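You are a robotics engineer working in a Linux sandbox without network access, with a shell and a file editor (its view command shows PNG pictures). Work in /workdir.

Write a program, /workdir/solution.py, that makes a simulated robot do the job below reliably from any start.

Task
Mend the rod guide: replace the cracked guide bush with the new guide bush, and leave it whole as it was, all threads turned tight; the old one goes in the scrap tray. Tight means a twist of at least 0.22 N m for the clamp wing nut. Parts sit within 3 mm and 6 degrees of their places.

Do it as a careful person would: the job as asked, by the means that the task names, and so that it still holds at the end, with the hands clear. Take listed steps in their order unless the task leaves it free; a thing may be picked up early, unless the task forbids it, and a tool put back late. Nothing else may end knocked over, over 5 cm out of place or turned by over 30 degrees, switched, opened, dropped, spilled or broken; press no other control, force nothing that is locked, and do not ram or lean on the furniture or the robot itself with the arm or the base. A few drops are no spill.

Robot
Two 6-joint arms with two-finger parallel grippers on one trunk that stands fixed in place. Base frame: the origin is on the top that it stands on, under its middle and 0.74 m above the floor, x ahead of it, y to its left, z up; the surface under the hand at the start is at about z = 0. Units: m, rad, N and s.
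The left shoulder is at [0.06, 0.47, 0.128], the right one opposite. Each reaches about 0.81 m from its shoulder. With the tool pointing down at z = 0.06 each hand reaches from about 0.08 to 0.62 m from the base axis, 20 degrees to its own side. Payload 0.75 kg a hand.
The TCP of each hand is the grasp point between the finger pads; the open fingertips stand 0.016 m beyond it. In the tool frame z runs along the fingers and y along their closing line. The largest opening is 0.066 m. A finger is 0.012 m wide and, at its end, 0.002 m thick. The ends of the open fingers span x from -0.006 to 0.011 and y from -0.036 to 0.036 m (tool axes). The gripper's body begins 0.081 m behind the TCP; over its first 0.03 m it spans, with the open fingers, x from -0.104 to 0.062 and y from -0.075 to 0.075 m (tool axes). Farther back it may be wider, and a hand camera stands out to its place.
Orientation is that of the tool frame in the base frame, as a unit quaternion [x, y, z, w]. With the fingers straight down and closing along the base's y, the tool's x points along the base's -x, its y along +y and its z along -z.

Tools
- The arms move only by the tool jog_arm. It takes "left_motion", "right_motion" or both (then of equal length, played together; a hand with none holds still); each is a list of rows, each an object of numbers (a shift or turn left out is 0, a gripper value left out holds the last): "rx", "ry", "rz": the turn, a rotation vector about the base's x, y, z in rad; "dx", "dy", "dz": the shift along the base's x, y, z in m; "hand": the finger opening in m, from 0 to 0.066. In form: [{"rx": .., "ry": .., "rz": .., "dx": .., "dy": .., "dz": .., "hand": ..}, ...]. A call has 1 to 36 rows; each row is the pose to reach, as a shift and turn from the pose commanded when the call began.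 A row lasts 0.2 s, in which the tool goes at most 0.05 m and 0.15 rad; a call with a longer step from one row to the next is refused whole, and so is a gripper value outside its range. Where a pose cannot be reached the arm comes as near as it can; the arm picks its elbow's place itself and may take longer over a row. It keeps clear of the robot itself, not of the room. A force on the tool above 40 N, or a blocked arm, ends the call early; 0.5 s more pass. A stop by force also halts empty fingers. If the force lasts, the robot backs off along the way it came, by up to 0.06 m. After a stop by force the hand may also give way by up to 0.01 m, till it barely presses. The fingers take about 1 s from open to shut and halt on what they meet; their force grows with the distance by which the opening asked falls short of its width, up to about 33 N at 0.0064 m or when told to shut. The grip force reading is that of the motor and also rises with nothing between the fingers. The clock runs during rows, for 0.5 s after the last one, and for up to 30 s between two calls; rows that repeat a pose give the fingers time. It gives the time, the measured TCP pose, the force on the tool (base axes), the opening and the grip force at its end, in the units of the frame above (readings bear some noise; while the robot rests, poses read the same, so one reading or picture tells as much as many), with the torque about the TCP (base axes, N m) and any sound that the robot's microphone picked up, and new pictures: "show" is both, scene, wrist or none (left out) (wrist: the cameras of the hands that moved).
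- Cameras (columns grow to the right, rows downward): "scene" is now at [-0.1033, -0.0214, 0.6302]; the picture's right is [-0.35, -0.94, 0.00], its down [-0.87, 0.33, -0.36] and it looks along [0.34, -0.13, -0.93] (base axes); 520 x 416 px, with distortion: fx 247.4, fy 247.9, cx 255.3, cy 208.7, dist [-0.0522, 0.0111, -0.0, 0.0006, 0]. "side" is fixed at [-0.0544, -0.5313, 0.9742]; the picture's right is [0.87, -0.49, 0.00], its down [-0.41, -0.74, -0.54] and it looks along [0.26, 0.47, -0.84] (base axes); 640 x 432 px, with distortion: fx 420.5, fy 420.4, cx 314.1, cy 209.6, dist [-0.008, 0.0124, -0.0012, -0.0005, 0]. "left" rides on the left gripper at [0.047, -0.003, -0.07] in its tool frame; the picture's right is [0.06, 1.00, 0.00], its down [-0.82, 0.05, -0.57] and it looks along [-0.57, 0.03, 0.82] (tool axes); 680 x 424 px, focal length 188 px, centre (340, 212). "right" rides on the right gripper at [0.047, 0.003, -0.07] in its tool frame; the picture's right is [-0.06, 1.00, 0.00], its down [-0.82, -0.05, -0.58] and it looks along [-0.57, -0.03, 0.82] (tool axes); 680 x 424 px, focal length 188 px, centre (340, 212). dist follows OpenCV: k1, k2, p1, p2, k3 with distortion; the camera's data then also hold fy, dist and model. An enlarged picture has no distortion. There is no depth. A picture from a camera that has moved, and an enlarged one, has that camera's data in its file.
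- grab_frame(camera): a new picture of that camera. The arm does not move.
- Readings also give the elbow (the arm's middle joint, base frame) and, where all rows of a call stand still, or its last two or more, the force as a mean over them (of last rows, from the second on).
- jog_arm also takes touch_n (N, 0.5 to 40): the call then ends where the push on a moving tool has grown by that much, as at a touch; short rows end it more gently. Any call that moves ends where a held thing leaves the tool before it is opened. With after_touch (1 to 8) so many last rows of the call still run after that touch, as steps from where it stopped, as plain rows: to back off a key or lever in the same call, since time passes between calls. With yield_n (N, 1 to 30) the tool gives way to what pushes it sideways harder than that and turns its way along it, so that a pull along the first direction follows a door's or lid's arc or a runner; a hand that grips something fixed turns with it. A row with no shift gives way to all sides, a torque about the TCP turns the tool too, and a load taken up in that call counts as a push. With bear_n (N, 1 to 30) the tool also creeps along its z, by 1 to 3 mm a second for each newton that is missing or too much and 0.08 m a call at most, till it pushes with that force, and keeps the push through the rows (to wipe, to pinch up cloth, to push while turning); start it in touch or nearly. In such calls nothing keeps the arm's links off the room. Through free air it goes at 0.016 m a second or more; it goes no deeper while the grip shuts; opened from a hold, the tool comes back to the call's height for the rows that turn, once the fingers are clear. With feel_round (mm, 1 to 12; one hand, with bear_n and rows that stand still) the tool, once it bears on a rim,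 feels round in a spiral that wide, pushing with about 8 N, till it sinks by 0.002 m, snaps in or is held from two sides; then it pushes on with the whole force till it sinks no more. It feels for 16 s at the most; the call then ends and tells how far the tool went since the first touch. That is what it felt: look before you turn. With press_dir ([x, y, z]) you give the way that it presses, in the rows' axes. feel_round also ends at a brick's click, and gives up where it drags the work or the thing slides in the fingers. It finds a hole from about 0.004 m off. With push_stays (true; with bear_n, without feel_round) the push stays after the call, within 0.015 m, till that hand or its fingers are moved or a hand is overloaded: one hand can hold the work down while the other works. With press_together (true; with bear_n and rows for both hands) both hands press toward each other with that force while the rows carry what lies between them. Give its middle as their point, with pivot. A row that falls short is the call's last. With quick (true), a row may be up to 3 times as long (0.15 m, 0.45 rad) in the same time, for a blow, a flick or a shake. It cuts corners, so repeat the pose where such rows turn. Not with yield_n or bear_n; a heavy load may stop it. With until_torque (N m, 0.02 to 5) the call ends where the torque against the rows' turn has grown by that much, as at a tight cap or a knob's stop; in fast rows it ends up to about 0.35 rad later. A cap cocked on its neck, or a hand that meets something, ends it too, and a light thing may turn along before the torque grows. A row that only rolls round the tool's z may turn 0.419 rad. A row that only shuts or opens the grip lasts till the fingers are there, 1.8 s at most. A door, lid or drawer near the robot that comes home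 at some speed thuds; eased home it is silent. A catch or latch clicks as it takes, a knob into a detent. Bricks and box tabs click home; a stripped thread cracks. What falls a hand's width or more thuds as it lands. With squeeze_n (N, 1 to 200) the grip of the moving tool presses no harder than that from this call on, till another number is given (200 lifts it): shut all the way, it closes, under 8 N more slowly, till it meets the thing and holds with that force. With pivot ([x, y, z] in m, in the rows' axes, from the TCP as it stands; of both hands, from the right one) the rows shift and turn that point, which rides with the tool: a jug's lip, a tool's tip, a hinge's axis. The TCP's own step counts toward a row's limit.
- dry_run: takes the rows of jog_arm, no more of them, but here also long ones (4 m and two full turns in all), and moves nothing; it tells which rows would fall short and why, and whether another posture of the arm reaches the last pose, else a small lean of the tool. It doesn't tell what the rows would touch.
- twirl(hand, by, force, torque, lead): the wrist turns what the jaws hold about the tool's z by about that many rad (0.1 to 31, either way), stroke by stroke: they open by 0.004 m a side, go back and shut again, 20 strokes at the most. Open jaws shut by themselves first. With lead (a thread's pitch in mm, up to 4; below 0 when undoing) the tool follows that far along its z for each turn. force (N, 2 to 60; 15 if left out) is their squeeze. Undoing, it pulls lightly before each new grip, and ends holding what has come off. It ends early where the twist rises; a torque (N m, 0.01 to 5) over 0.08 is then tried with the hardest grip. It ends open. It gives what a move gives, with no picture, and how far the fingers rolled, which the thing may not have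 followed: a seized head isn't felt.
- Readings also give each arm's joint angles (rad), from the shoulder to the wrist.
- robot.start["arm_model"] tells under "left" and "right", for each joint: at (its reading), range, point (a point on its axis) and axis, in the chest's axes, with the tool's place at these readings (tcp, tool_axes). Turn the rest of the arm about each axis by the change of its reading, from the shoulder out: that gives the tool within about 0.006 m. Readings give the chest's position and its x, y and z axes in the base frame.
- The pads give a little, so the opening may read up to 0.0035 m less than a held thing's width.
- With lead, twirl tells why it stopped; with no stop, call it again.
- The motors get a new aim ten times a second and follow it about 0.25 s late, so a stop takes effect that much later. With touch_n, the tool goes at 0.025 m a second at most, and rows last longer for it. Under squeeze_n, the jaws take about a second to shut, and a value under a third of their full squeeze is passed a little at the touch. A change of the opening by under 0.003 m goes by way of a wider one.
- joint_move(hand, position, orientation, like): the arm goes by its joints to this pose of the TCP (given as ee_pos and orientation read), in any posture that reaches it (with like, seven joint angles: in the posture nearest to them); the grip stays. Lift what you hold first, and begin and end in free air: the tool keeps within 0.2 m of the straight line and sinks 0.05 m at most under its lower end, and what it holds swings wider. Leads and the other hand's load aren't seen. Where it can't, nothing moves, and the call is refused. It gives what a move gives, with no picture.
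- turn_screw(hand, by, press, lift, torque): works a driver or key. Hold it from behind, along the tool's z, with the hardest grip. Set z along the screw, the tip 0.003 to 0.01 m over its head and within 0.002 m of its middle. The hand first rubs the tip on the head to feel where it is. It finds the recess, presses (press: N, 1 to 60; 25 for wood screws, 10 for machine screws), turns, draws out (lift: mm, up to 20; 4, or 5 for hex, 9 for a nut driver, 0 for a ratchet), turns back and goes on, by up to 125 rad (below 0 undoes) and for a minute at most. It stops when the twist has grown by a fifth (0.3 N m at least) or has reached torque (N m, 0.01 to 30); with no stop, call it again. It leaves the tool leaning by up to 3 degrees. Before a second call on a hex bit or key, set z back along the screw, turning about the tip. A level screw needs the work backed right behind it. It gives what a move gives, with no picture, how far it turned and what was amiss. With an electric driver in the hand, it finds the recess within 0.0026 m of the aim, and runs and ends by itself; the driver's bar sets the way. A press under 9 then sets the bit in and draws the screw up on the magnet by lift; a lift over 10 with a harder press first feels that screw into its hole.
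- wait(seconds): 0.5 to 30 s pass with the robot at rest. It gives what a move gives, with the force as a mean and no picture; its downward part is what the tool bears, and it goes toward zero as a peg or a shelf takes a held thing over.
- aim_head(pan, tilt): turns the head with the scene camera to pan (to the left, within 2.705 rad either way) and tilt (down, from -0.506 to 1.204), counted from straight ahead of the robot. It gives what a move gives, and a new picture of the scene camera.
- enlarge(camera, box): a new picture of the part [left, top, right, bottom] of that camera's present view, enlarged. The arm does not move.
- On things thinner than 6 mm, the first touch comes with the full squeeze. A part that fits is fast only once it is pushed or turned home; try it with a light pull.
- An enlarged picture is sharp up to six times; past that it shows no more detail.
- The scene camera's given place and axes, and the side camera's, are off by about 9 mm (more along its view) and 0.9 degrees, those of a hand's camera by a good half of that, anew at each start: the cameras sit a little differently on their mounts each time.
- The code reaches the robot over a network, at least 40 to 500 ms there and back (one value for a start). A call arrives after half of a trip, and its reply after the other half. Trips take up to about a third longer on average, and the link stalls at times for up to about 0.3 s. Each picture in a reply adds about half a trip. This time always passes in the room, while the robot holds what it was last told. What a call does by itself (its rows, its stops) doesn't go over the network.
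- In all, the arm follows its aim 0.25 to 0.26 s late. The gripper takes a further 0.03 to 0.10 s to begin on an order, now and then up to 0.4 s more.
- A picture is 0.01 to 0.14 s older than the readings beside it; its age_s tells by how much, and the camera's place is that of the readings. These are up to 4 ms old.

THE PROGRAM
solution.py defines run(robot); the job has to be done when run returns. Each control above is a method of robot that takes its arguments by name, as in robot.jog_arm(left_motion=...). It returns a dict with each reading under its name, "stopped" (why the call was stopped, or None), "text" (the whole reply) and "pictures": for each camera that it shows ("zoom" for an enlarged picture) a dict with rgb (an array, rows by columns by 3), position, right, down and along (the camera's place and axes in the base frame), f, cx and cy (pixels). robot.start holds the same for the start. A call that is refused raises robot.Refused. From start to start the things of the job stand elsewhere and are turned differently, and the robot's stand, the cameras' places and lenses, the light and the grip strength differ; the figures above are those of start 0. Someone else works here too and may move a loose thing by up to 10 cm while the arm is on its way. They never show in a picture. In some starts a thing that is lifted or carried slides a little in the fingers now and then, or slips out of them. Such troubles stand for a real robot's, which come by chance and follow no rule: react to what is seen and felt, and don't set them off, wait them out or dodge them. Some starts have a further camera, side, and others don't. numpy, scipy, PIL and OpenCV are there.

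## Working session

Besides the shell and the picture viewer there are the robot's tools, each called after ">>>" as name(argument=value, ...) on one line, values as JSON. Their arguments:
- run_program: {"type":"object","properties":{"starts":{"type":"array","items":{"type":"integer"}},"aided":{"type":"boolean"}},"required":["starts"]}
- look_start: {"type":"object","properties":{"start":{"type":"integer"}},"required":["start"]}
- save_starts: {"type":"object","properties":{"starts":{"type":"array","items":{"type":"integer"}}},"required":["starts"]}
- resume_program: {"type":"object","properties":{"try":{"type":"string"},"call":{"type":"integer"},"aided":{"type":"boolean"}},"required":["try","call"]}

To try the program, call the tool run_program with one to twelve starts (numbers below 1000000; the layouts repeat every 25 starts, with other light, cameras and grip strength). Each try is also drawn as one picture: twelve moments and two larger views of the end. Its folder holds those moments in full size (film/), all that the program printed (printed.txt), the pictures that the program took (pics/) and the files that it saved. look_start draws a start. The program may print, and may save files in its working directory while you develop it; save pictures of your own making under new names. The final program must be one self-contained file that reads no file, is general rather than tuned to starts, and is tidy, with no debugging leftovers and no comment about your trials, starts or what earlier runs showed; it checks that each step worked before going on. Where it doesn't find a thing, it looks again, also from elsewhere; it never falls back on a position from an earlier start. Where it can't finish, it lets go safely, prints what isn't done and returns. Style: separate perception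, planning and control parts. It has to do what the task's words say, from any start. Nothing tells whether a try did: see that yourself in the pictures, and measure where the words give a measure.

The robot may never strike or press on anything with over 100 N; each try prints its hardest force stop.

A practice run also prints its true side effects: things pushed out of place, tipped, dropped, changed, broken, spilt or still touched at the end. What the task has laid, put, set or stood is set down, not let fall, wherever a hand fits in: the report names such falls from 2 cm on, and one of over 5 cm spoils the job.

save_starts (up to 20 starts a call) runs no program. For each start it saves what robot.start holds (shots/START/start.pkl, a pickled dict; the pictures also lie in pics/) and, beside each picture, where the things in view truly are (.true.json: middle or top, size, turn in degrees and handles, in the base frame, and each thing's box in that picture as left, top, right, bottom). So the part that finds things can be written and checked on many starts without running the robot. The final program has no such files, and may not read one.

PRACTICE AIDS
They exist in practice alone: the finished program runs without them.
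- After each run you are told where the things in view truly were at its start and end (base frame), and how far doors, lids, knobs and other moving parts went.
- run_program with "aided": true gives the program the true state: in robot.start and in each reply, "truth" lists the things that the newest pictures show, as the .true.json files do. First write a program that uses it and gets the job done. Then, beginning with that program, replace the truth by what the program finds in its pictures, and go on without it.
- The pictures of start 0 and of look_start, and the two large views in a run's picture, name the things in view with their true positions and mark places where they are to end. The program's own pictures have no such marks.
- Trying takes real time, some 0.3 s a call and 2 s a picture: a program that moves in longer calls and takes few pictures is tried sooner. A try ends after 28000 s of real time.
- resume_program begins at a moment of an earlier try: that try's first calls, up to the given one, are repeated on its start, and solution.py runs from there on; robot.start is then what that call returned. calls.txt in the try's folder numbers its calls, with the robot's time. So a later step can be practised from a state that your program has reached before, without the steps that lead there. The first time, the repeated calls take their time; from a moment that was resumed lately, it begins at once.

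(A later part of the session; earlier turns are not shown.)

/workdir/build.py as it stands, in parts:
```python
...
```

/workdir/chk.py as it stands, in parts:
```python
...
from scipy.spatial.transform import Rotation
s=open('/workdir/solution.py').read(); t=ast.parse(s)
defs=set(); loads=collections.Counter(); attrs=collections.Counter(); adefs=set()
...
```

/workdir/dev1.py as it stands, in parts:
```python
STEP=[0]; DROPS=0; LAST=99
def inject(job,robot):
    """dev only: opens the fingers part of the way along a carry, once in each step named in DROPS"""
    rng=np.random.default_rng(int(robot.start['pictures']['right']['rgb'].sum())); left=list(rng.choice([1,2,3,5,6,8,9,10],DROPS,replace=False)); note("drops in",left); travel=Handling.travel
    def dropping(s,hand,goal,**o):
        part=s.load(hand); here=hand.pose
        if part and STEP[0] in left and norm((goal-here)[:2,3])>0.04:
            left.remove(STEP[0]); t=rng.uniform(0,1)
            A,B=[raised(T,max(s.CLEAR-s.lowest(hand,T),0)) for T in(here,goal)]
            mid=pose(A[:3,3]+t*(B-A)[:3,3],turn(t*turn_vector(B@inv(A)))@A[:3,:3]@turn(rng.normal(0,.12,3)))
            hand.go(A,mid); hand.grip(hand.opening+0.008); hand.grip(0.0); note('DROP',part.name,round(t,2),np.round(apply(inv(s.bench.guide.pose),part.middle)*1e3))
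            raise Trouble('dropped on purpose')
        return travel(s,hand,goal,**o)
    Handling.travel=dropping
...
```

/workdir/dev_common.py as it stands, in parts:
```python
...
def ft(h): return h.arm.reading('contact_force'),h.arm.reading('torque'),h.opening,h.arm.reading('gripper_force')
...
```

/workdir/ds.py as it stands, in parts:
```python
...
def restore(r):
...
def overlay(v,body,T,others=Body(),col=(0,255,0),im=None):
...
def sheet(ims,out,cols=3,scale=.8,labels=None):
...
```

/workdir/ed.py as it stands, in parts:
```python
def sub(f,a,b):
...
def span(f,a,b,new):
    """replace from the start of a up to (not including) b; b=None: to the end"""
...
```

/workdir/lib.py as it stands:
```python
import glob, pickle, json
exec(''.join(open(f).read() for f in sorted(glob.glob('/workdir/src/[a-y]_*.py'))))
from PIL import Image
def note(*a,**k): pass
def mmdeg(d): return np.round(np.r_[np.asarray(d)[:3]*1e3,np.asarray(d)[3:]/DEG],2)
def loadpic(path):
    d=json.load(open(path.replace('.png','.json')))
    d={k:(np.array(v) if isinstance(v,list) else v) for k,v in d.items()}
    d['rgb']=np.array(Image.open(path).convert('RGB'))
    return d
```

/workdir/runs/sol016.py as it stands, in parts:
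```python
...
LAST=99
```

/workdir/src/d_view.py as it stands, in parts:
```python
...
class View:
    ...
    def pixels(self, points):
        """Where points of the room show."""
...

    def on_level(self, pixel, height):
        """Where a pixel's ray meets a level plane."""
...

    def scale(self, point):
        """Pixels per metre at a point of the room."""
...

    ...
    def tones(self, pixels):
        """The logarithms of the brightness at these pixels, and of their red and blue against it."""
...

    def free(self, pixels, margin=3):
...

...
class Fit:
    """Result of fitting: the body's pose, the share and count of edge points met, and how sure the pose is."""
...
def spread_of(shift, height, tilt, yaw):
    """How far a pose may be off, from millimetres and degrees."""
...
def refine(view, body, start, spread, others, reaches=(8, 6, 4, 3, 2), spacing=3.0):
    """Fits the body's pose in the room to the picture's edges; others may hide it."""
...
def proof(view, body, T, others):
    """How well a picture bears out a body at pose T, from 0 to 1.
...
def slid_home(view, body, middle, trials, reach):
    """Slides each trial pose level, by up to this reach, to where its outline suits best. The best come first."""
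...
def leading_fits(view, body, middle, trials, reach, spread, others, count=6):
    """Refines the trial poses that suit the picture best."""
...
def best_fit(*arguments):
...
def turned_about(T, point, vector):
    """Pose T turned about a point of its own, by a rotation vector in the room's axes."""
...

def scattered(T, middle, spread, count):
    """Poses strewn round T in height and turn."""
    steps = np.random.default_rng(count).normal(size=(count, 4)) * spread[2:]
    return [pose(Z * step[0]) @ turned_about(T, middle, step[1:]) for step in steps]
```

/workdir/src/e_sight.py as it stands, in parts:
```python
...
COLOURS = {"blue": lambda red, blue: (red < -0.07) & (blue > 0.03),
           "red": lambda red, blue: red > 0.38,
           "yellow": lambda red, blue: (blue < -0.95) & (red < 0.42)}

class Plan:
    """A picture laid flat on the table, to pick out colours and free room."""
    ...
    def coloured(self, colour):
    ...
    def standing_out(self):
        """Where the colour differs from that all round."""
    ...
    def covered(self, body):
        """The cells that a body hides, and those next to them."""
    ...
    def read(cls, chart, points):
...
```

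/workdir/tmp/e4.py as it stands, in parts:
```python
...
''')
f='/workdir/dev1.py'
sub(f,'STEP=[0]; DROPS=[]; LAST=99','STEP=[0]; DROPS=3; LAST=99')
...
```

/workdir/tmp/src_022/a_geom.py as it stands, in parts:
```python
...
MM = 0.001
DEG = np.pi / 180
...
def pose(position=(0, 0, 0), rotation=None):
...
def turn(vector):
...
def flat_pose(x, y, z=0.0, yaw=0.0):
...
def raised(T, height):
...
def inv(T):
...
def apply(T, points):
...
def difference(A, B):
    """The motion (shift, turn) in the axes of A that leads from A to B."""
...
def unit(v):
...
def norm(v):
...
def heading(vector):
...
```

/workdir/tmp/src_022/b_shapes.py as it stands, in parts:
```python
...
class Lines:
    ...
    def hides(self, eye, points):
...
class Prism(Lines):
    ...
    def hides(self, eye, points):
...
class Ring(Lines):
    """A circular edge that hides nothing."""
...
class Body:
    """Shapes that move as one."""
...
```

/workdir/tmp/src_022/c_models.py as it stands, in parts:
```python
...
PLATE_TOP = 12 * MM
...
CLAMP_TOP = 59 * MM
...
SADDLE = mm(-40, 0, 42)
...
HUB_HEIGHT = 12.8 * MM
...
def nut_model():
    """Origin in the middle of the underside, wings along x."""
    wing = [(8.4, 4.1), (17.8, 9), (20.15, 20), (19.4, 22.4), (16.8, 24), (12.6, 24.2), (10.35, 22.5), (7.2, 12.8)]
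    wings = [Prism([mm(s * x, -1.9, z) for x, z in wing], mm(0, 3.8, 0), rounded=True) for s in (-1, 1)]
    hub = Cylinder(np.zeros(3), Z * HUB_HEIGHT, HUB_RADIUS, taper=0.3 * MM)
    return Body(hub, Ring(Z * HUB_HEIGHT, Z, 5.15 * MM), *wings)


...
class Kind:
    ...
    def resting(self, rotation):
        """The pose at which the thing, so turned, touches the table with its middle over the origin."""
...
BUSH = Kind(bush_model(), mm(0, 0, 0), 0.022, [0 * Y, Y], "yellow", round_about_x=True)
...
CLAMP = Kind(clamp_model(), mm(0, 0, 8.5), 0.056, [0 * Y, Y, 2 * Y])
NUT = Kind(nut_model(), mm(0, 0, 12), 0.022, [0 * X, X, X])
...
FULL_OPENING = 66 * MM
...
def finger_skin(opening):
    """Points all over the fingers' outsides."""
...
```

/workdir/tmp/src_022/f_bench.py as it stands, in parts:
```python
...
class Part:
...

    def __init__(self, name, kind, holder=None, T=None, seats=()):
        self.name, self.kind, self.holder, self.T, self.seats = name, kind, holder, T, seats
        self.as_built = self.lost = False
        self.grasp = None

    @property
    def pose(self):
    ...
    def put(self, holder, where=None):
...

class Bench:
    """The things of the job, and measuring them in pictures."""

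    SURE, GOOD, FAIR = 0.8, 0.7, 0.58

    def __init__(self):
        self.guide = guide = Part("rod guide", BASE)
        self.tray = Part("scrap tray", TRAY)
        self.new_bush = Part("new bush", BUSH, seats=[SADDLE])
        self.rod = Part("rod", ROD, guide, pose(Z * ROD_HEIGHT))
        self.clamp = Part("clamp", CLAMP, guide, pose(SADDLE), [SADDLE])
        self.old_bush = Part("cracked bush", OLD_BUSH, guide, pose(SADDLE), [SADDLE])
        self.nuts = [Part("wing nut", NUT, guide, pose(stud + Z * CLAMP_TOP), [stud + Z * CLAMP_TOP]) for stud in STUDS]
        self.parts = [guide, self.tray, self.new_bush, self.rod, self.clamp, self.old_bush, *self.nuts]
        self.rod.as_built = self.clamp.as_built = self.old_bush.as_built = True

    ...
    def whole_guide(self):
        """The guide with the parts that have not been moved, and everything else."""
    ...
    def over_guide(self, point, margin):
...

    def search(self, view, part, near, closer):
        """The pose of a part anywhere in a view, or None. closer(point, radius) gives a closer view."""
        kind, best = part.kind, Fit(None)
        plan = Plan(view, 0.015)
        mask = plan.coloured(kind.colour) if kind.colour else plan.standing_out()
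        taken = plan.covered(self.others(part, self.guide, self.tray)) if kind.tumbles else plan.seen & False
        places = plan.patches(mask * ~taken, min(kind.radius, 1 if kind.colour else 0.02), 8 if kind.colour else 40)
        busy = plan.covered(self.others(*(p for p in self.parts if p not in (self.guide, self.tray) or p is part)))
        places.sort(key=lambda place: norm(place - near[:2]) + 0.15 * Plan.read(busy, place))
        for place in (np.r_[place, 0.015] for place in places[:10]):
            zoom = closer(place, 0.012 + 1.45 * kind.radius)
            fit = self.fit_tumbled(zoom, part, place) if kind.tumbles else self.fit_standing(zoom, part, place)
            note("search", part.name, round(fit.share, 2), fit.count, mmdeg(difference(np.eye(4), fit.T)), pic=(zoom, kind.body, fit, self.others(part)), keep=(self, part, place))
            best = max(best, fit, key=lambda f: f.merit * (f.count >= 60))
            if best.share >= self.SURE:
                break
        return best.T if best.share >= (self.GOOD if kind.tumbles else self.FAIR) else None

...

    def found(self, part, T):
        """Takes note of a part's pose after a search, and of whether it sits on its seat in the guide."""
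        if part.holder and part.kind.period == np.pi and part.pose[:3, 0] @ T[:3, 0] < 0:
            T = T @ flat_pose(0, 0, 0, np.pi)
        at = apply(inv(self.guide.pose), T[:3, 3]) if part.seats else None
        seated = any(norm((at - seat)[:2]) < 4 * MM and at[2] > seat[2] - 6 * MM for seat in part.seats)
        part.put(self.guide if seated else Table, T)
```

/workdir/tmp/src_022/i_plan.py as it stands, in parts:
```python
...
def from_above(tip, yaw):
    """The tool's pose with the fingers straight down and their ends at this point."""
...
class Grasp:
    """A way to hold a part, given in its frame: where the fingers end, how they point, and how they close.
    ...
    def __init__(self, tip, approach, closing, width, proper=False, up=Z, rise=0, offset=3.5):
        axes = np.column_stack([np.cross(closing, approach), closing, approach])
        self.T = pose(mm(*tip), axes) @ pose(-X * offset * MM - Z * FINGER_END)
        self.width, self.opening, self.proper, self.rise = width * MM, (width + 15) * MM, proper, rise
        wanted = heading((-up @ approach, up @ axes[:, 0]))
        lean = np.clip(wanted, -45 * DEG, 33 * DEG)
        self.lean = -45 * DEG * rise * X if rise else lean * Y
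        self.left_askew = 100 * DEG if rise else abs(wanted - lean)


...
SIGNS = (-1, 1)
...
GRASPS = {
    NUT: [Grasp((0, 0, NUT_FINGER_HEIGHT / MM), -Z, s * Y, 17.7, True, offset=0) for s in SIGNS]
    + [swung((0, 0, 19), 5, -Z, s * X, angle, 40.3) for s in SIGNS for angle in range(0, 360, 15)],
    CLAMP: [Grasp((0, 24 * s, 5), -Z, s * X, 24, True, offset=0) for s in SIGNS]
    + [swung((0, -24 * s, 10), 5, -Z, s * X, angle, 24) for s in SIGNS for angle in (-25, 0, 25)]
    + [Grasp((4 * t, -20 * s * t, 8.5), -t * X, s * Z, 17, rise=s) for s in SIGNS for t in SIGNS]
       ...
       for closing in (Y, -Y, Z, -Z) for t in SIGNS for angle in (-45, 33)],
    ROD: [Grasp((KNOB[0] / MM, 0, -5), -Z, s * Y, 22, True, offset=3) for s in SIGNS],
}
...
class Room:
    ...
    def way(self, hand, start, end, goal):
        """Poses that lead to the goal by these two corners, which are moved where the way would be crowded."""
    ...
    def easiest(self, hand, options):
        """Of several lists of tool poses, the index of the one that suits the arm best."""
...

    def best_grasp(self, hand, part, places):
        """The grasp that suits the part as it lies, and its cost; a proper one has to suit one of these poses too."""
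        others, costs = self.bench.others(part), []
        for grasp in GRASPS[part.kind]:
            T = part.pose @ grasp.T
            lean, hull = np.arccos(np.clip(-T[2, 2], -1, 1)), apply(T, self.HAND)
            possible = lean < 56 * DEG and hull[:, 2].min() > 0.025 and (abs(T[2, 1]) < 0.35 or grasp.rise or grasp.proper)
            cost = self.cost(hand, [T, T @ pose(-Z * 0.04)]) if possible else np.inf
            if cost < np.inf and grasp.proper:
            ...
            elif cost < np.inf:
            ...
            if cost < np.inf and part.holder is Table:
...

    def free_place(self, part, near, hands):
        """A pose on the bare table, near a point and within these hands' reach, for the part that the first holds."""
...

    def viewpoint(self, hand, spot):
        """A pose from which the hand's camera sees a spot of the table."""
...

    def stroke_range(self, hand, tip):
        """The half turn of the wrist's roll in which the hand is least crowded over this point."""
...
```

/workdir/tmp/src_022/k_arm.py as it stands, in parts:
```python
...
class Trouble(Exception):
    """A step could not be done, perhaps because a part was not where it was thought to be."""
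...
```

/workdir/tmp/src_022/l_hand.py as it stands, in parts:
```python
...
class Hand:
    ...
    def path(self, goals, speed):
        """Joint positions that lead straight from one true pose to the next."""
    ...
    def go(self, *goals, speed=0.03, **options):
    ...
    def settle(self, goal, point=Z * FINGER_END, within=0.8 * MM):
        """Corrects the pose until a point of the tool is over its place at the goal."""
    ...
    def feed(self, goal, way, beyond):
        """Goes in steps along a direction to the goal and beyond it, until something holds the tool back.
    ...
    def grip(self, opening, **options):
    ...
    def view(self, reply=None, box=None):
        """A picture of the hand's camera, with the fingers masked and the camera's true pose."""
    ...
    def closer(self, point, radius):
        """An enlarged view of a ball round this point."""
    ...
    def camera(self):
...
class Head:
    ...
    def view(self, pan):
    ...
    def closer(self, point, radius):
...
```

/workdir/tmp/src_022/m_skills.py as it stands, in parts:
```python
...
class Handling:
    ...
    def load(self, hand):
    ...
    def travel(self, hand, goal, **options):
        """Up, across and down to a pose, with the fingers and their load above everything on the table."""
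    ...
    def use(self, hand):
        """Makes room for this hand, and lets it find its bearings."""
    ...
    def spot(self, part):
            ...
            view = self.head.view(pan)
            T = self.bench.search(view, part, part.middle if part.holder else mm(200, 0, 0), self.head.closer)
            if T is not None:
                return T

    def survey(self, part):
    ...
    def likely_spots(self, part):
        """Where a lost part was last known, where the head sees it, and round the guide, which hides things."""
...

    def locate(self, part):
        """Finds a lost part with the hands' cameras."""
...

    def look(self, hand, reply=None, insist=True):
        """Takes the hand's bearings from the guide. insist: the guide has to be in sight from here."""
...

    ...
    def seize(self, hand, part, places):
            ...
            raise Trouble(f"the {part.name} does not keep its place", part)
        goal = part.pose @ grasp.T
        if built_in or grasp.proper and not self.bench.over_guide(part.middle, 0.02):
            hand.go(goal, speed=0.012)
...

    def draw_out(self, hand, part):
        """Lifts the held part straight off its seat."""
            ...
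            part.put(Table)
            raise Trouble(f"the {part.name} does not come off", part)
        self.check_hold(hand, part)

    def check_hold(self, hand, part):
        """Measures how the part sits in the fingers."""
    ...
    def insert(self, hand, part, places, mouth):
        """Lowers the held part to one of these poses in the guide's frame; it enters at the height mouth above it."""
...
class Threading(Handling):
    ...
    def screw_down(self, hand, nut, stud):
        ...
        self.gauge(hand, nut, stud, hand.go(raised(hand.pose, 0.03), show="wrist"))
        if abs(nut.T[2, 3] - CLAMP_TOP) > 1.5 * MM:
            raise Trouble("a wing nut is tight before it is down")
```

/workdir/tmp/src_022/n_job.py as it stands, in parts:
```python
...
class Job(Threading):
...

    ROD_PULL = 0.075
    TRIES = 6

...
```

```bash
cd /workdir && cp -r src tmp/src_ctx7a && cat > tmp/e8.py <<'E'
import sys; sys.path.insert(0,'/workdir')
from ed import *
sub('e','"yellow": lambda red, blue: (blue < -0.95) & (red < 0.42)}','"yellow": lambda red, blue: (blue < -0.95) & (red < 0.6)}')
sub('f','''        self.grasp = None

''','''        self.grasp, self.failed_grips = None, []

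''')
sub('f','''class Bench:
    """The things''','''class Find:
    """A pose at which a view seems to show a part, and how well the view bears that out."""

    def __init__(self, view, T, rating):
        self.view, self.T, self.rating = view, T, rating


def best_first(finds):
    return sorted(finds, key=lambda find: -find.rating)


class Bench:
    """The things''')
sub('f','''    SURE, GOOD, FAIR = 0.8, 0.7, 0.58
''','''    SURE, GOOD, FAIR = 0.8, 0.7, 0.58
    PROVEN, LIKELY = 0.6, 0.4
''')
span('f','    def search(self, view, part, near, closer):','    def found(self','''    def places(self, view, part, near):
        """The points of a view at which a part may lie, the nearest first."""
        kind, plan = part.kind, Plan(view, 0.015)
        mask = plan.coloured(kind.colour) if kind.colour else plan.standing_out()
        if kind.tumbles:
            mask = mask * ~plan.covered(self.others(part, self.guide, self.tray))
        patches = plan.patches(mask, kind.radius if kind.colour else 0.02, 8 if kind.colour else 40)
        busy = plan.covered(self.others(*(p for p in self.parts if p not in (self.guide, self.tray) or p is part)))
        patches.sort(key=lambda patch: norm(patch - near[:2]) + 0.15 * Plan.read(busy, patch))
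        seats = [apply(self.guide.pose, part.seat + kind.middle)] if part.holder and kind.tumbles else []
        seats = [seat for seat in seats if view.free(view.pixels(seat))]
        return seats + [np.r_[patch, 0.015] for patch in patches[:10]]

    def search(self, view, part, near, closer):
        """The finds of a part anywhere in a view, the best first. closer(point, radius) gives a closer view."""
        large, finds = not part.kind.tumbles, []
        for place in self.places(view, part, near):
            zoom = closer(place, 0.012 + 1.45 * part.kind.radius)
            finds.append((self.find_standing if large else self.find_tumbled)(zoom, part, place))
            note("search", part.name, round(finds[-1].rating, 2), mmdeg(difference(np.eye(4), finds[-1].T)), pic=(zoom, part.kind.body, Fit(finds[-1].T, finds[-1].rating), self.others(part)), keep=(self, part, place))
            if finds[-1].rating >= (self.SURE if large else self.PROVEN):
                break
        return [find for find in best_first(finds) if find.rating >= (self.FAIR if large else self.LIKELY)]

    def find_standing(self, view, part, place):
        """Fits a large thing that stands level on the table near a place, turned any way."""
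        kind = part.kind
        body, others = self.whole_guide() if part is self.guide else (kind.body, self.others(part))
        trials = [flat_pose(*place[:2], 0, yaw) for yaw in np.arange(0, kind.period, 7.5 * DEG)]
        fit = best_fit(view, body, kind.middle, trials, 0.012 + 0.45 * kind.radius, spread_of(10, 6, 0.5, 5), others)
        return Find(view, flat_pose(*fit.T[:2, 3], 0, heading(fit.T[:3, 0])), fit.share * (fit.count >= 60))

    def find_tumbled(self, view, part, place):
        """Fits a small part that lies near a place in any way: on its seat, on the table or on something."""
        kind, rng = part.kind, np.random.default_rng(0)
        spread, others, pixel = spread_of(6, 8, 10, 10), self.others(part), view.pixels(place)
        highest, trials = CLAMP_TOP if self.over_guide(place, 0.03) else PLATE_TOP, []
        for k in range(600):
            tumble = turn(kind.tumbles[k % len(kind.tumbles)] * np.pi / 2)
            rotation = turn(Z * rng.uniform(0, 2 * np.pi)) @ turn(rng.normal(0, 1 if k % 5 == 0 else 0.15, 3)) @ tumble
            rest = raised(kind.resting(rotation), highest * rng.uniform() ** 2)
            trials.append(pose(view.on_level(pixel, apply(rest, kind.middle)[2]) * (1, 1, 0)) @ rest)
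        trials += [self.guide.pose @ flat_pose(*(part.seat + Z * z), yaw * DEG)
                   for z in mm(0, 7) for yaw in range(0, 180, 15)]
        leaders = slid_home(view, kind.body, kind.middle, trials, 0.006 + 0.5 * kind.radius)[:8] or trials[:1]
        trials = [T for leader in leaders for T in scattered(leader, kind.middle, 0.7 * spread, 16)] + leaders

        def finds(trials, count):
            fits = leading_fits(view, kind.body, kind.middle, trials, 0.004, spread, others, count)
            return [self.rate(view, part, fit.T) for fit in fits]
        best = best_first(finds(trials, 10))[0]
        turned = [turned_about(best.T, kind.middle, best.T[:3, axis] * angle)
                  for axis in range(3) for angle in (-np.pi / 2, np.pi / 2, np.pi)]
        return best_first([best] + finds(turned, 4))[0]

    def rate(self, view, part, T):
        """A pose as a find. It counts for nothing if the colour is wrong, or if it is that of the part's twin."""
        kind, pixel = part.kind, view.pixels(apply(T, part.kind.middle))
        twins = [p.middle for p in self.parts if p.kind is kind and p is not part and not p.lost]
        taken = any(norm(view.pixels(twin) - pixel) < 0.6 * kind.radius * view.scale(twin) for twin in twins)
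        _, red, blue = view.tones(view.pixels(apply(T, 0.75 * kind.points))[None])
        wrong = taken or (COLOURS["yellow"](red, blue).mean() > 0.5) != (kind.colour == "yellow")
        return Find(view, T, 0.0 if wrong else proof(view, kind.body, T, self.others(part)))

    def confirm(self, view, part, find):
        """A find fitted anew in a view from another side, and rated by how well it then suits both views."""
        kind, others, spread, finds = part.kind, self.others(part), spread_of(5, 8, 10, 10), []
        trials = [find.T] + scattered(find.T, kind.middle, spread, 120)
        poses = [fit.T for fit in leading_fits(view, kind.body, kind.middle, trials, 0.012, spread, others)]
        for T in poses + [self.find_tumbled(view, part, apply(find.T, kind.middle)).T]:
            again = refine(find.view, kind.body, T, spread_of(1.5, 1.5, 1.5, 1.5), others).T
            finds.append(Find(view, T, np.sqrt(self.rate(view, part, T).rating * self.rate(find.view, part, again).rating)))
        note("confirm", part.name, round(find.rating, 2), np.array([f.rating for f in finds]), mmdeg(difference(np.eye(4), best_first(finds)[0].T)), pic=(view, kind.body, Fit(best_first(finds)[0].T, best_first(finds)[0].rating), others), keep=(self, part, find.T))
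        return best_first(finds)[0]

''')
span('f','        at = apply(inv(self.guide.pose), T[:3, 3]) if part.seats',None,'''        off = apply(inv(self.guide.pose), T[:3, 3]) - part.seat if part.kind.tumbles else X
        part.put(self.guide if norm(off[:2]) < 4 * MM and off[2] > -6 * MM else Table, T)
''')
sub('f','''holder=None, T=None, seats=()):
        self.name, self.kind, self.holder, self.T, self.seats = name, kind, holder, T, seats
''','''holder=None, T=None, seat=None):
        self.name, self.kind, self.holder, self.T, self.seat = name, kind, holder, T, seat
''')
sub('f','BUSH, seats=[SADDLE])','BUSH, seat=SADDLE)')
sub('f','CLAMP, guide, pose(SADDLE), [SADDLE])','CLAMP, guide, pose(SADDLE), SADDLE)')
sub('f','OLD_BUSH, guide, pose(SADDLE), [SADDLE])','OLD_BUSH, guide, pose(SADDLE), SADDLE)')
sub('f','[stud + Z * CLAMP_TOP]) for stud','stud + Z * CLAMP_TOP) for stud')

sub('i','''        wanted = heading((-up @ approach, up @ axes[:, 0]))
        lean = np.clip(wanted, -45 * DEG, 33 * DEG)
        self.lean = -45 * DEG * rise * X if rise else lean * Y
        self.left_askew = 100 * DEG if rise else abs(wanted - lean)
''','''        wanted = heading((1e-6 - up @ approach, up @ axes[:, 0]))
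        self.lean = -45 * DEG * rise * X if rise else np.clip(wanted, -45 * DEG, 33 * DEG) * Y
        self.left_askew = 100 * DEG if rise else np.arccos(np.clip(-turn(self.lean)[2] @ axes.T @ up, -1, 1))
''')
sub('i','''for angle in range(0, 360, 15)],
''','''for angle in range(0, 360, 15)]
    + [Grasp((0, 3 * t, 6.4), t * Y, s * Z, 12.8) for s in SIGNS for t in SIGNS],
''')
sub('i','0, -5), -Z, s * Y, 22','0, -3.5), -Z, s * Y, 22')
span('i','    def best_grasp(self','    def free_place','''    def hindrance(self, part, T, opening):
        """A measure of how much is in the way of a grip at pose T, or nearly so, and of like grips that failed."""
        skin = np.vstack([apply(T, finger_skin(opening)), apply(T, self.HAND) - Z * 0.015])
        shifts = mm((0, 0, 0), (4, 0, 0), (-4, 0, 0), (0, 4, 0), (0, -4, 0), (0, 0, -18)) @ T[:3, :3].T
        hits = self.bench.others(part).hides(100 * Z, np.vstack(skin + shifts[:, None])).reshape(len(shifts), -1)
        alike = [abs(F[:3, 1] @ T[:3, 1]) > 0.9 and norm((F - T)[:2, 3]) < 0.025 for F in part.failed_grips]
        return 0.6 * hits.any(1).sum() + 0.01 * hits.sum() + 1.2 * sum(alike)

    def best_grasp(self, hand, part, places):
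        """The grasp that suits the part as it lies, and its cost; a proper one has to suit one of these poses too."""
        costs = []
        for grasp in GRASPS[part.kind]:
            T = part.pose @ grasp.T
            lean, level = np.arccos(np.clip(-T[2, 2], -1, 1)), abs(T[2, 1]) * grasp.width < 12 * MM
            possible = lean < 56 * DEG and apply(T, self.HAND)[:, 2].min() > 0.025
            possible = possible and (level or grasp.rise or grasp.proper)
            cost = self.cost(hand, [T, T @ pose(-Z * 0.04)]) if possible else np.inf
            if cost < np.inf and grasp.proper:
                cost += 2 * lean ** 2 + min((self.cost(hand, [P @ grasp.T]) for P in places), default=0)
            elif cost < np.inf:
                cost += 1 + 0.5 * lean ** 2 + 1.5 * grasp.left_askew
            if cost < np.inf and part.holder is Table:
                cost += self.hindrance(part, T, grasp.opening)
            costs.append(cost)
        note("grasps", hand.side, int(np.argmin(costs)), np.sort(costs)[:3])
        return GRASPS[part.kind][int(np.argmin(costs))], min(costs)

''')
span('i','    def viewpoint(self','    def stroke_range','''    def viewpoint(self, hand, spot, unlike=None):
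        """A pose from which the hand's camera sees a spot of the table; from another side than the view unlike."""
        back = (hand.chain.shoulder - spot) * (1, 1, 0)
        tip = spot * (1, 1, 0) + unit(back) * max(0.01, norm(back) - 0.52) + Z * max(0.1, spot[2] + 0.06)
        options = [from_above(tip + away, heading(back) + k * np.pi / 4)
                   for away in (0 * X, unit(back) * 0.06, unit(tip * (1, 1, 0)) * 0.06) for k in range(-2, 3)]
        if unlike:
            former = unit(unlike.camera[:3, 3] - spot)
            options = sorted(options, key=lambda T: unit((T @ hand.mount)[:3, 3] - spot) @ former)[:8]
        return options[self.easiest(hand, [[T] for T in options])]

''')

sub('m','''            T = self.bench.search(view, part, part.middle if part.holder else mm(200, 0, 0), self.head.closer)
            if T is not None:
                return T
''','''            finds = self.bench.search(view, part, part.middle if part.holder else mm(200, 0, 0), self.head.closer)
            if finds:
                return finds[0].T
''')
span('m','    def locate(self','    def look(self','''    def peer(self, hand, spot, unlike=None):
        goal = self.room.viewpoint(hand, spot, unlike)
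        return self.look(hand, self.travel(hand, goal, opening=FULL_OPENING, show="wrist"), False)

    def locate(self, part):
        """Finds a lost part with a hand's camera, and makes sure of it from a second side."""
        bench = self.bench
        for spot in self.likely_spots(part):
            hand = self.left if spot[1] > 0.08 else self.right
            self.use(hand)
            for find in bench.search(self.peer(hand, spot), part, spot, hand.closer)[:3]:
                middle = apply(find.T, part.kind.middle)
                self.peer(hand, middle, find.view)
                find = bench.confirm(hand.closer(middle, 0.012 + 1.45 * part.kind.radius), part, find)
                if find.rating >= bench.LIKELY:
                    return bench.found(part, find.T)
        raise Trouble(f"the {part.name} is not to be found", part)

''')
span('m','''        goal = part.pose @ grasp.T
        if built_in or''','    def draw_out','''        goal, short = part.pose @ grasp.T, 0.0
        part.failed_grips.append(goal)
        if built_in or grasp.proper and not self.bench.over_guide(part.middle, 0.02):
            hand.go(goal, speed=0.012)
        else:
            short = hand.feed(goal, goal[:3, 2], 0.0)
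        if short > 7 * MM:
            raise Trouble(f"the fingers do not get down to the {part.name}", part)
        self.look(hand, insist=built_in)
        self.find(hand, part, spread / 2)
        goal = part.pose @ grasp.T
        held_back = min((inv(goal) @ hand.pose)[2, 3], 0.0) if short > 2 * MM else 0.0
        hand.settle(goal @ pose(Z * held_back), within=1 * MM)
        hand.grip(0.0)
        note("seize", part.name, grasp.proper, ft(hand))
        if abs(hand.opening + 1 * MM - grasp.width) > 2.5 * MM:
            raise Trouble(f"the {part.name} was not gripped", part)
        part.put(hand)
        part.grasp = grasp

''')
sub('m','''            raise Trouble(f"the {part.name} does not come off", part)
        self.check_hold(hand, part)
''','''            raise Trouble(f"the {part.name} does not come off", part)
        self.check_hold(hand, part)
        part.failed_grips.clear()
''')
sub('m','CLAMP_TOP) > 1.5 * MM:','CLAMP_TOP) > 2.5 * MM:')
sub('n','TRIES = 6','TRIES = 8')
E
python3 tmp/e8.py && python3 build.py && python3 chk.py; cat > tmp/g1.py <<'E'
from lib import *
for k,n in ((NUT,'nut'),(CLAMP,'clamp'),(BUSH,'bush')):
    print(n,[(i,round(g.left_askew/DEG),np.round(g.lean/DEG).astype(int).tolist()[:2]) for i,g in enumerate(GRASPS[k])][:60])
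E
python3 tmp/g1.py
```

```text
unknown names []
unknown attrs ['Refused']
unused []
long lines [(374, 125), (697, 122), (920, 124), (1233, 126), (1237, 122), (1910, 123), (2116, 122)]
2138 lines
nut [(0, 0, [0, 0]), (1, 0, [0, 0]), (2, 0, [0, 0]), (3, 0, [0, 15]), (4, 0, [0, 30]), (5, 12, [0, 33]), (6, 27, [0, 33]), (7, 42, [0, 33]), (8, 57, [0, 33]), (9, 72, [0, 33]), (10, 87, [0, 33]), (11, 102, [0, 33]), (12, 117, [0, 33]), (13, 132, [0, 33]), (14, 147, [0, 33]), (15, 120, [0, -45]), (16, 105, [0, -45]), (17, 90, [0, -45]), (18, 75, [0, -45]), (19, 60, [0, -45]), (20, 45, [0, -45]), (21, 30, [0, -45]), (22, 15, [0, -45]), (23, 0, [0, -45]), (24, 0, [0, -30]), (25, 0, [0, -15]), (26, 0, [0, 0]), (27, 0, [0, 15]), (28, 0, [0, 30]), (29, 12, [0, 33]), (30, 27, [0, 33]), (31, 42, [0, 33]), (32, 57, [0, 33]), (33, 72, [0, 33]), (34, 87, [0, 33]), (35, 102, [0, 33]), (36, 117, [0, 33]), (37, 132, [0, 33]), (38, 147, [0, 33]), (39, 120, [0, -45]), (40, 105, [0, -45]), (41, 90, [0, -45]), (42, 75, [0, -45]), (43, 60, [0, -45]), (44, 45, [0, -45]), (45, 30, [0, -45]), (46, 15, [0, -45]), (47, 0, [0, -45]), (48, 0, [0, -30]), (49, 0, [0, -15]), (50, 90, [0, 0]), (51, 90, [0, 0]), (52, 90, [0, 0]), (53, 90, [0, 0])]
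clamp [(0, 0, [0, 0]), (1, 0, [0, 0]), (2, 0, [0, -25]), (3, 0, [0, 0]), (4, 0, [0, 25]), (5, 0, [0, -25]), (6, 0, [0, 0]), (7, 0, [0, 25]), (8, 100, [45, 0]), (9, 100, [45, 0]), (10, 100, [-45, 0]), (11, 100, [-45, 0]), (12, 100, [-45, 0]), (13, 100, [-45, 0])]
bush [(0, 0, [0, 0]), (1, 0, [0, 0]), (2, 0, [0, -40]), (3, 0, [0, -20]), (4, 0, [0, 20]), (5, 0, [0, -40]), (6, 0, [0, -20]), (7, 0, [0, 20]), (8, 0, [0, -15]), (9, 0, [0, 0]), (10, 0, [0, 15]), (11, 0, [0, -15]), (12, 0, [0, 0]), (13, 0, [0, 15]), (14, 12, [0, 33]), (15, 12, [0, -45]), (16, 12, [0, 33]), (17, 12, [0, -45]), (18, 12, [0, 33]), (19, 12, [0, -45]), (20, 12, [0, 33]), (21, 12, [0, -45]), (22, 12, [0, 33]), (23, 12, [0, -45]), (24, 12, [0, 33]), (25, 12, [0, -45]), (26, 12, [0, 33]), (27, 12, [0, -45]), (28, 12, [0, 33]), (29, 12, [0, -45])]
```

```bash
cd /workdir && sed -i 's/failed_grips/tried_grips/g' src/*.py && cat > tmp/s6.py <<'E'
from ds import *
import time,sys
pos,neg=pickle.load(open('tmp/searchset.pkl','rb'))
R=pos if sys.argv[1]=='p' else sorted([r for r in neg if r['count']>=60],key=lambda r:-r['share'])[:45]
out=[]
for r in R:
    v,b,p=restore(r); t=time.time(); f=b.find_tumbled(v,p,r['extra']); dt=time.time()-t
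    s=f"{r['id']} {r['kind']} old {r['share']:.2f} new {f.rating:.2f} {dt:.1f}s tilt {np.degrees(np.arccos(np.clip(f.T[2,2],-1,1))):.0f}"
    if r['hit']: s+=f" true {r['hit'][0][1]} err {np.round((apply(f.T,p.kind.middle)-r['hit'][0][0])*1e3)}"
    else: s+=f" z {apply(f.T,p.kind.middle)[2]*1e3:.0f}"
    print(s,flush=True); out.append((f.T,f.rating))
pickle.dump(out,open(f'tmp/s6{sys.argv[1]}.pkl','wb'))
E
(python3 tmp/s6.py p > tmp/s6p.txt &  python3 tmp/s6.py n > tmp/s6n.txt; wait); cat tmp/s6p.txt; sort -k6 -r tmp/s6n.txt | head -14
```

```text
019_50:205 BUSH old 0.98 new 0.86 4.1s tilt 5 true 0 err [-1.  0. -1.]
019_50:225 BUSH old 0.90 new 0.64 4.1s tilt 60 true 178 err [-0.  0.  2.]
019_51:123 NUT old 0.86 new 0.49 4.3s tilt 93 true 90 err [-0. -1.  0.]
019_53:75 NUT old 0.71 new 0.60 3.7s tilt 178 true 180 err [-2.  1. -3.]
019_53:110 NUT old 0.68 new 0.48 3.8s tilt 120 true 119 err [-1. -2. -2.]
019_54:128 NUT old 0.78 new 0.54 4.0s tilt 96 true 90 err [0. 0. 0.]
019_54:170 NUT old 0.76 new 0.50 3.4s tilt 92 true 90 err [-1. -1. -1.]
019_54:208 NUT old 0.83 new 0.56 3.9s tilt 120 true 119 err [-2. -1.  1.]
019_54:241 NUT old 0.87 new 0.78 3.5s tilt 0 true 0 err [-2. -1. -1.]
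019_54:473 CLAMP old 0.92 new 0.75 4.2s tilt 2 true 0 err [-1.  0. -1.]
019_54:525 NUT old 0.72 new 0.53 3.9s tilt 117 true 119 err [-1.  1. -2.]
019_55:127 NUT old 0.88 new 0.75 3.7s tilt 1 true 0 err [-1.  1. -1.]
019_55:173 CLAMP old 0.84 new 0.60 5.2s tilt 5 true 6 err [-0.  3. -2.]
019_56:119 NUT old 0.88 new 0.75 4.5s tilt 1 true 0 err [-1. -1. -0.]
019_56:254 BUSH old 0.71 new 0.63 4.0s tilt 18 true 8 err [ 2.  1. -1.]
019_56:255 BUSH old 0.71 new 0.62 3.4s tilt 17 true 8 err [ 2.  1. -1.]
019_56:504 NUT old 0.84 new 0.65 4.5s tilt 1 true 0 err [-1. -1.  0.]
019_57:146 NUT old 0.98 new 0.63 2.2s tilt 1 true 0 err [ 2. -2.  2.]
019_57:148 NUT old 0.86 new 0.70 3.5s tilt 3 true 0 err [-1. -3.  3.]
019_57:198 CLAMP old 0.67 new 0.23 3.2s tilt 164 true 166 err [-7. -3. 26.]
019_57:200 CLAMP old 0.97 new 0.82 3.1s tilt 166 true 166 err [-0. -1. -2.]
019_57:241 CLAMP old 0.96 new 0.87 4.0s tilt 178 true 180 err [ 0. -1. -3.]
019_57:267 CLAMP old 0.98 new 0.87 3.7s tilt 178 true 180 err [ 1. -1. -3.]
019_57:293 CLAMP old 0.85 new 0.63 3.6s tilt 93 true 90 err [ 2. -1. -4.]
019_57:321 CLAMP old 0.96 new 0.91 3.8s tilt 3 true 0 err [ 1. -0. -4.]
019_57:406 BUSH old 0.87 new 0.78 4.1s tilt 4 true 70 err [-0. -0. -0.]
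019_58:73 NUT old 0.64 new 0.47 3.8s tilt 92 true 90 err [-1. -1. -7.]
019_58:84 NUT old 0.92 new 0.61 2.4s tilt 93 true 90 err [ 3. -9. -9.]
019_58:86 NUT old 0.68 new 0.50 4.2s tilt 90 true 90 err [ 0. -0. -1.]
019_58:98 NUT old 0.73 new 0.57 3.7s tilt 89 true 90 err [ 0. -1. -5.]
019_58:139 NUT old 0.92 new 0.76 3.8s tilt 1 true 0 err [ 0. -1. -1.]
019_58:245 CLAMP old 0.81 new 0.66 3.6s tilt 90 true 90 err [ 0. -0. -1.]
019_58:273 CLAMP old 0.91 new 0.83 3.7s tilt 6 true 0 err [ 2.  1. -4.]
019_59:151 CLAMP old 0.94 new 0.75 4.9s tilt 15 true 16 err [ 1.  0. -1.]
019_59:257 BUSH old 0.96 new 0.90 5.2s tilt 166 true 3 err [-0.  1.  0.]
019_59:487 NUT old 0.54 new 0.34 4.5s tilt 90 true 143 err [-0. -1. -0.]
019_59:501 NUT old 0.54 new 0.40 4.2s tilt 104 true 143 err [ 1. -1. -1.]
019_59:522 NUT old 0.38 new 0.20 2.8s tilt 126 true 143 err [6. 5. 4.]
019_59:587 NUT old 0.54 new 0.36 3.9s tilt 168 true 143 err [-6.  2. 34.]
019_59:620 NUT old 0.38 new 0.23 2.8s tilt 127 true 143 err [4. 9. 6.]
019_59:771 NUT old 0.54 new 0.36 3.9s tilt 103 true 143 err [ 1.  0. -2.]
019_59:833 NUT old 0.41 new 0.16 2.9s tilt 96 true 143 err [-0. 11.  6.]
019_60:127 NUT old 0.87 new 0.00 3.8s tilt 2 true 0 err [-0. -3.  2.]
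019_60:205 OLD_BUSH old 0.93 new 0.79 4.0s tilt 25 true 106 err [-2. -0. -0.]
019_60:307 NUT old 0.71 new 0.45 3.7s tilt 88 true 90 err [ 2. -2. -3.]
019_60:326 NUT old 0.75 new 0.56 3.6s tilt 91 true 90 err [ 0. -3. -0.]
022_75:400 NUT old 0.69 new 0.48 3.7s tilt 92 true 90 err [ 3.  1. -5.]
022_75:412 NUT old 0.81 new 0.50 2.2s tilt 89 true 90 err [ 3. -3. -5.]
022_75:414 NUT old 0.78 new 0.57 3.9s tilt 89 true 90 err [ 1. -1. -2.]
022_75:437 NUT old 0.74 new 0.53 3.6s tilt 90 true 90 err [ 2.  1. -7.]
022_75:463 NUT old 0.73 new 0.52 3.8s tilt 89 true 90 err [ 1.  0. -6.]
022_75:485 NUT old 0.72 new 0.53 3.9s tilt 89 true 90 err [ 1.  1. -7.]
022_77:278 CLAMP old 0.96 new 0.88 3.7s tilt 4 true 0 err [ 1.  0. -4.]
022_78:247 CLAMP old 0.92 new 0.72 3.2s tilt 1 true 0 err [-1. -1. -6.]
022_80:290 NUT old 0.87 new 0.73 3.7s tilt 1 true 0 err [-0.  0. -1.]
022_82:197 OLD_BUSH old 0.86 new 0.65 2.8s tilt 13 true 26 err [ 1.  2. -1.]
022_82:294 CLAMP old 1.00 new 0.78 3.2s tilt 3 z 3
019_54:289 CLAMP old 0.91 new 0.70 4.2s tilt 2 z 50
019_54:287 CLAMP old 0.76 new 0.69 4.9s tilt 2 z 50
019_54:345 CLAMP old 0.99 new 0.67 4.7s tilt 1 z 48
019_54:309 CLAMP old 0.68 new 0.66 4.1s tilt 1 z 51
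019_54:284 CLAMP old 0.75 new 0.65 4.6s tilt 2 z 49
019_51:315 BUSH old 0.97 new 0.65 1.5s tilt 94 z 19
022_76:303 BUSH old 0.95 new 0.64 1.7s tilt 172 z 24
019_54:288 CLAMP old 0.73 new 0.63 4.8s tilt 2 z 49
019_54:328 CLAMP old 0.80 new 0.63 4.2s tilt 3 z 53
022_76:319 BUSH old 0.95 new 0.62 1.7s tilt 172 z 23
022_76:337 BUSH old 0.96 new 0.61 1.7s tilt 172 z 23
022_76:352 BUSH old 0.97 new 0.61 1.6s tilt 8 z 22
019_54:314 CLAMP old 0.80 new 0.60 3.5s tilt 0 z 49
```

```bash
cd /workdir && sort -k6 -r tmp/s6n.txt | sed -n 15,26p; cat > tmp/s7.py <<'E'
from ds import *
pos,neg=pickle.load(open('tmp/searchset.pkl','rb')); out=pickle.load(open('tmp/s6p.pkl','rb')); ims=[];L=[]
for r,(T,q) in zip(pos,out):
    if r['id'] in('019_59:487','019_59:501','019_59:522','019_60:127','019_58:73','022_75:400'):
        v,b,p=restore(r); ims.append(overlay(v,p.kind.body,T,b.others(p))); L.append(r['id'])
sheet(ims,'tmp/m.png',3,.66,L)
E
python3 tmp/s7.py
```

```text
019_54:286 CLAMP old 0.70 new 0.59 5.4s tilt 1 z 48
022_76:369 BUSH old 0.96 new 0.59 1.7s tilt 82 z 24
019_57:193 CLAMP old 0.77 new 0.52 5.0s tilt 2 z 33
019_51:227 OLD_BUSH old 1.00 new 0.52 1.6s tilt 1 z 41
019_59:748 NUT old 0.70 new 0.51 3.9s tilt 142 z 11
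022_75:492 NUT old 0.78 new 0.49 3.3s tilt 45 z 14
019_53:78 NUT old 0.69 new 0.48 3.7s tilt 85 z 0
019_59:499 NUT old 0.81 new 0.47 1.9s tilt 140 z 17
019_59:697 NUT old 0.73 new 0.42 2.3s tilt 68 z 18
019_57:197 CLAMP old 0.78 new 0.39 5.0s tilt 175 z 34
019_57:195 CLAMP old 0.79 new 0.33 4.8s tilt 102 z 64
019_57:144 NUT old 0.69 new 0.30 2.0s tilt 102 z 25
```

View /workdir/tmp/m.png

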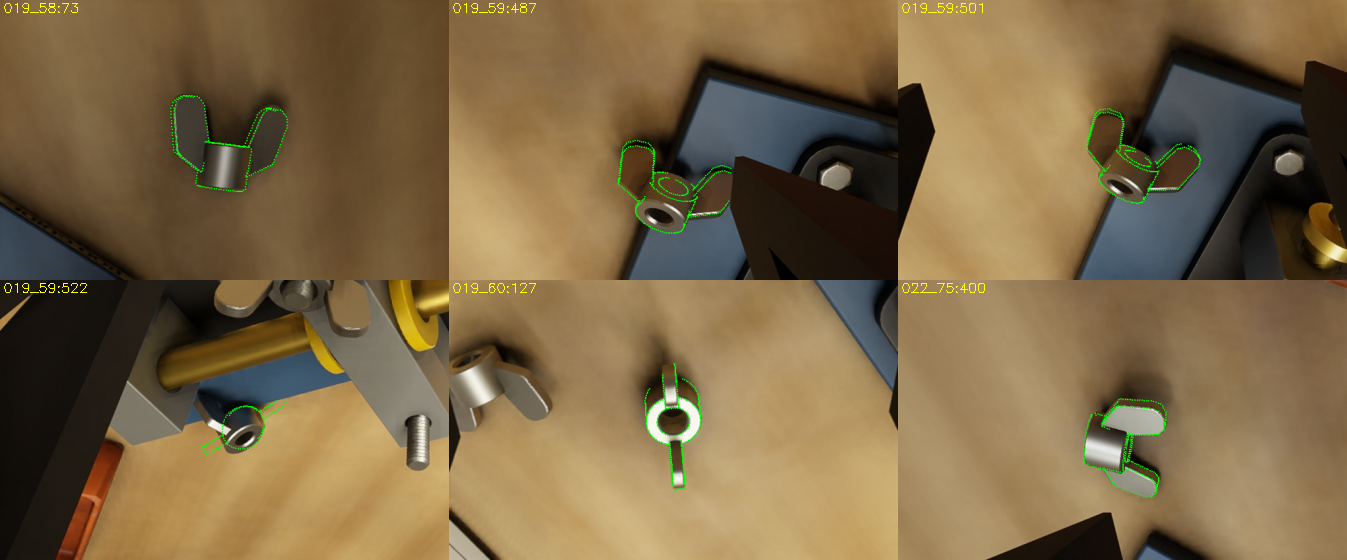

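```bash
cd /workdir && cat > tmp/e9.py <<'E'
import sys; sys.path.insert(0,'/workdir')
from ed import *
sub('c','return Body(hub, Ring(Z * HUB_HEIGHT, Z, 5.15 * MM), *wings)','return Body(hub, *[Ring(Z * z, Z, 5.15 * MM) for z in (0, HUB_HEIGHT)], *wings)')
sub('d','''def scattered(T''','''def depth_reversed(view, T, middle):
    """The pose at which a body that is its own mirror image in y has the same silhouette, near and far exchanged."""
    ray = unit(apply(T, middle) - view.camera[:3, 3])
    rotation = (np.eye(3) - 2 * np.outer(ray, ray)) @ T[:3, :3] * (1, -1, 1)
    return pose(apply(T, middle) - rotation @ middle, rotation)


def scattered(T''')
sub('f','''        return best_first([best] + finds(turned, 4))[0]
''','''        return best_first([best, *finds(turned, 4), *finds([depth_reversed(view, best.T, kind.middle)], 1)])[0]
''')
E
python3 tmp/e9.py; cat > tmp/s8.py <<'E'
from ds import *
pos,neg=pickle.load(open('tmp/searchset.pkl','rb')); ims=[];L=[]
for r in pos+neg:
    if r['id'] in('019_59:487','019_59:501','019_59:522','019_59:587','019_59:771','019_53:75','019_53:110','019_54:208','019_54:525','022_75:492','019_53:78','019_58:73'):
        v,b,p=restore(r); f=b.find_tumbled(v,p,r['extra']); ims.append(overlay(v,p.kind.body,f.T,b.others(p))); L.append(f"{r['id']} {f.rating:.2f} {np.degrees(np.arccos(f.T[2,2])):.0f}")
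sheet(ims,'tmp/m.png',4,.55,L); print(L)
E
python3 tmp/s8.py
```

```text
['019_53:75 0.67 178', '019_53:110 0.49 120', '019_54:208 0.52 120', '019_54:525 0.52 119', '019_58:73 0.50 94', '019_59:487 0.45 143', '019_59:501 0.51 139', '019_59:522 0.25 88', '019_59:587 0.54 144', '019_59:771 0.49 139', '019_53:78 0.40 86', '022_75:492 0.36 44']
```

View /workdir/tmp/m.png

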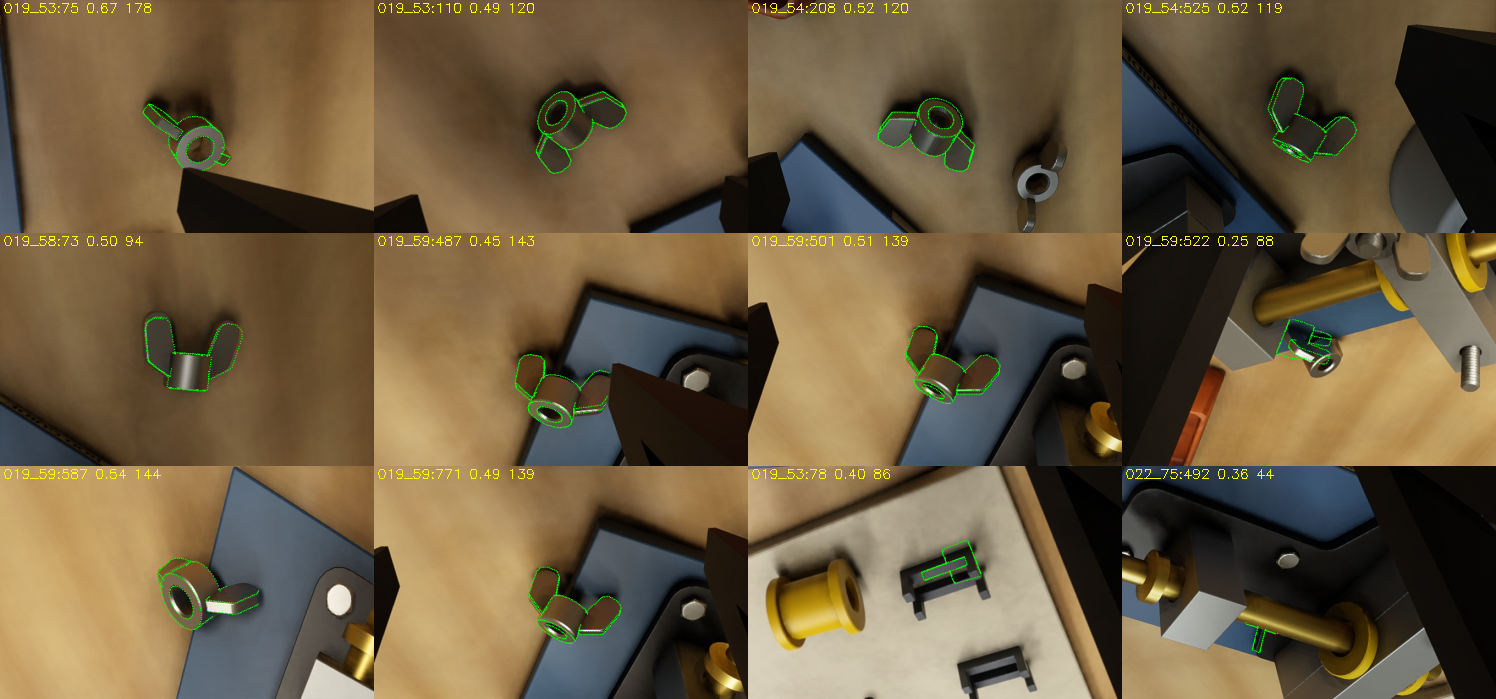

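```bash
cd /workdir && sed -i 's/PROVEN, LIKELY = 0.6, 0.4/PROVEN, LIKELY = 0.6, 0.37/' src/f_bench.py && python3 - <<'E'
s=open('/workdir/dev1.py').read()
s=s.replace("STEP=[0]; DROPS=0; LAST=99","STEP=[0]; DROPS=[1,2,2,3,5,6]; LAST=7")
s=s.replace("left=list(rng.choice([1,2,3,5,6,8,9,10],DROPS,replace=False))","left=list(DROPS if isinstance(DROPS,list) else rng.choice([1,2,3,5,6,8,9,10],DROPS,replace=False))")
s=s.replace("if part and STEP[0] in left and","if part and part.grasp.proper and STEP[0] in left and")
s=s.replace("t=rng.uniform(0,1)","t=rng.uniform(0,1)**1.3")
open('/workdir/dev1.py','w').write(s)
E
python3 build.py && python3 chk.py && python3 build.py dev1.py && rm -rf tmp/src_023 && cp -r src tmp/src_023
```

```text
unknown names []
unknown attrs ['Refused']
unused []
long lines [(374, 125), (704, 122), (927, 124), (1240, 126), (1244, 122), (1917, 123), (2123, 122)]
2145 lines
```

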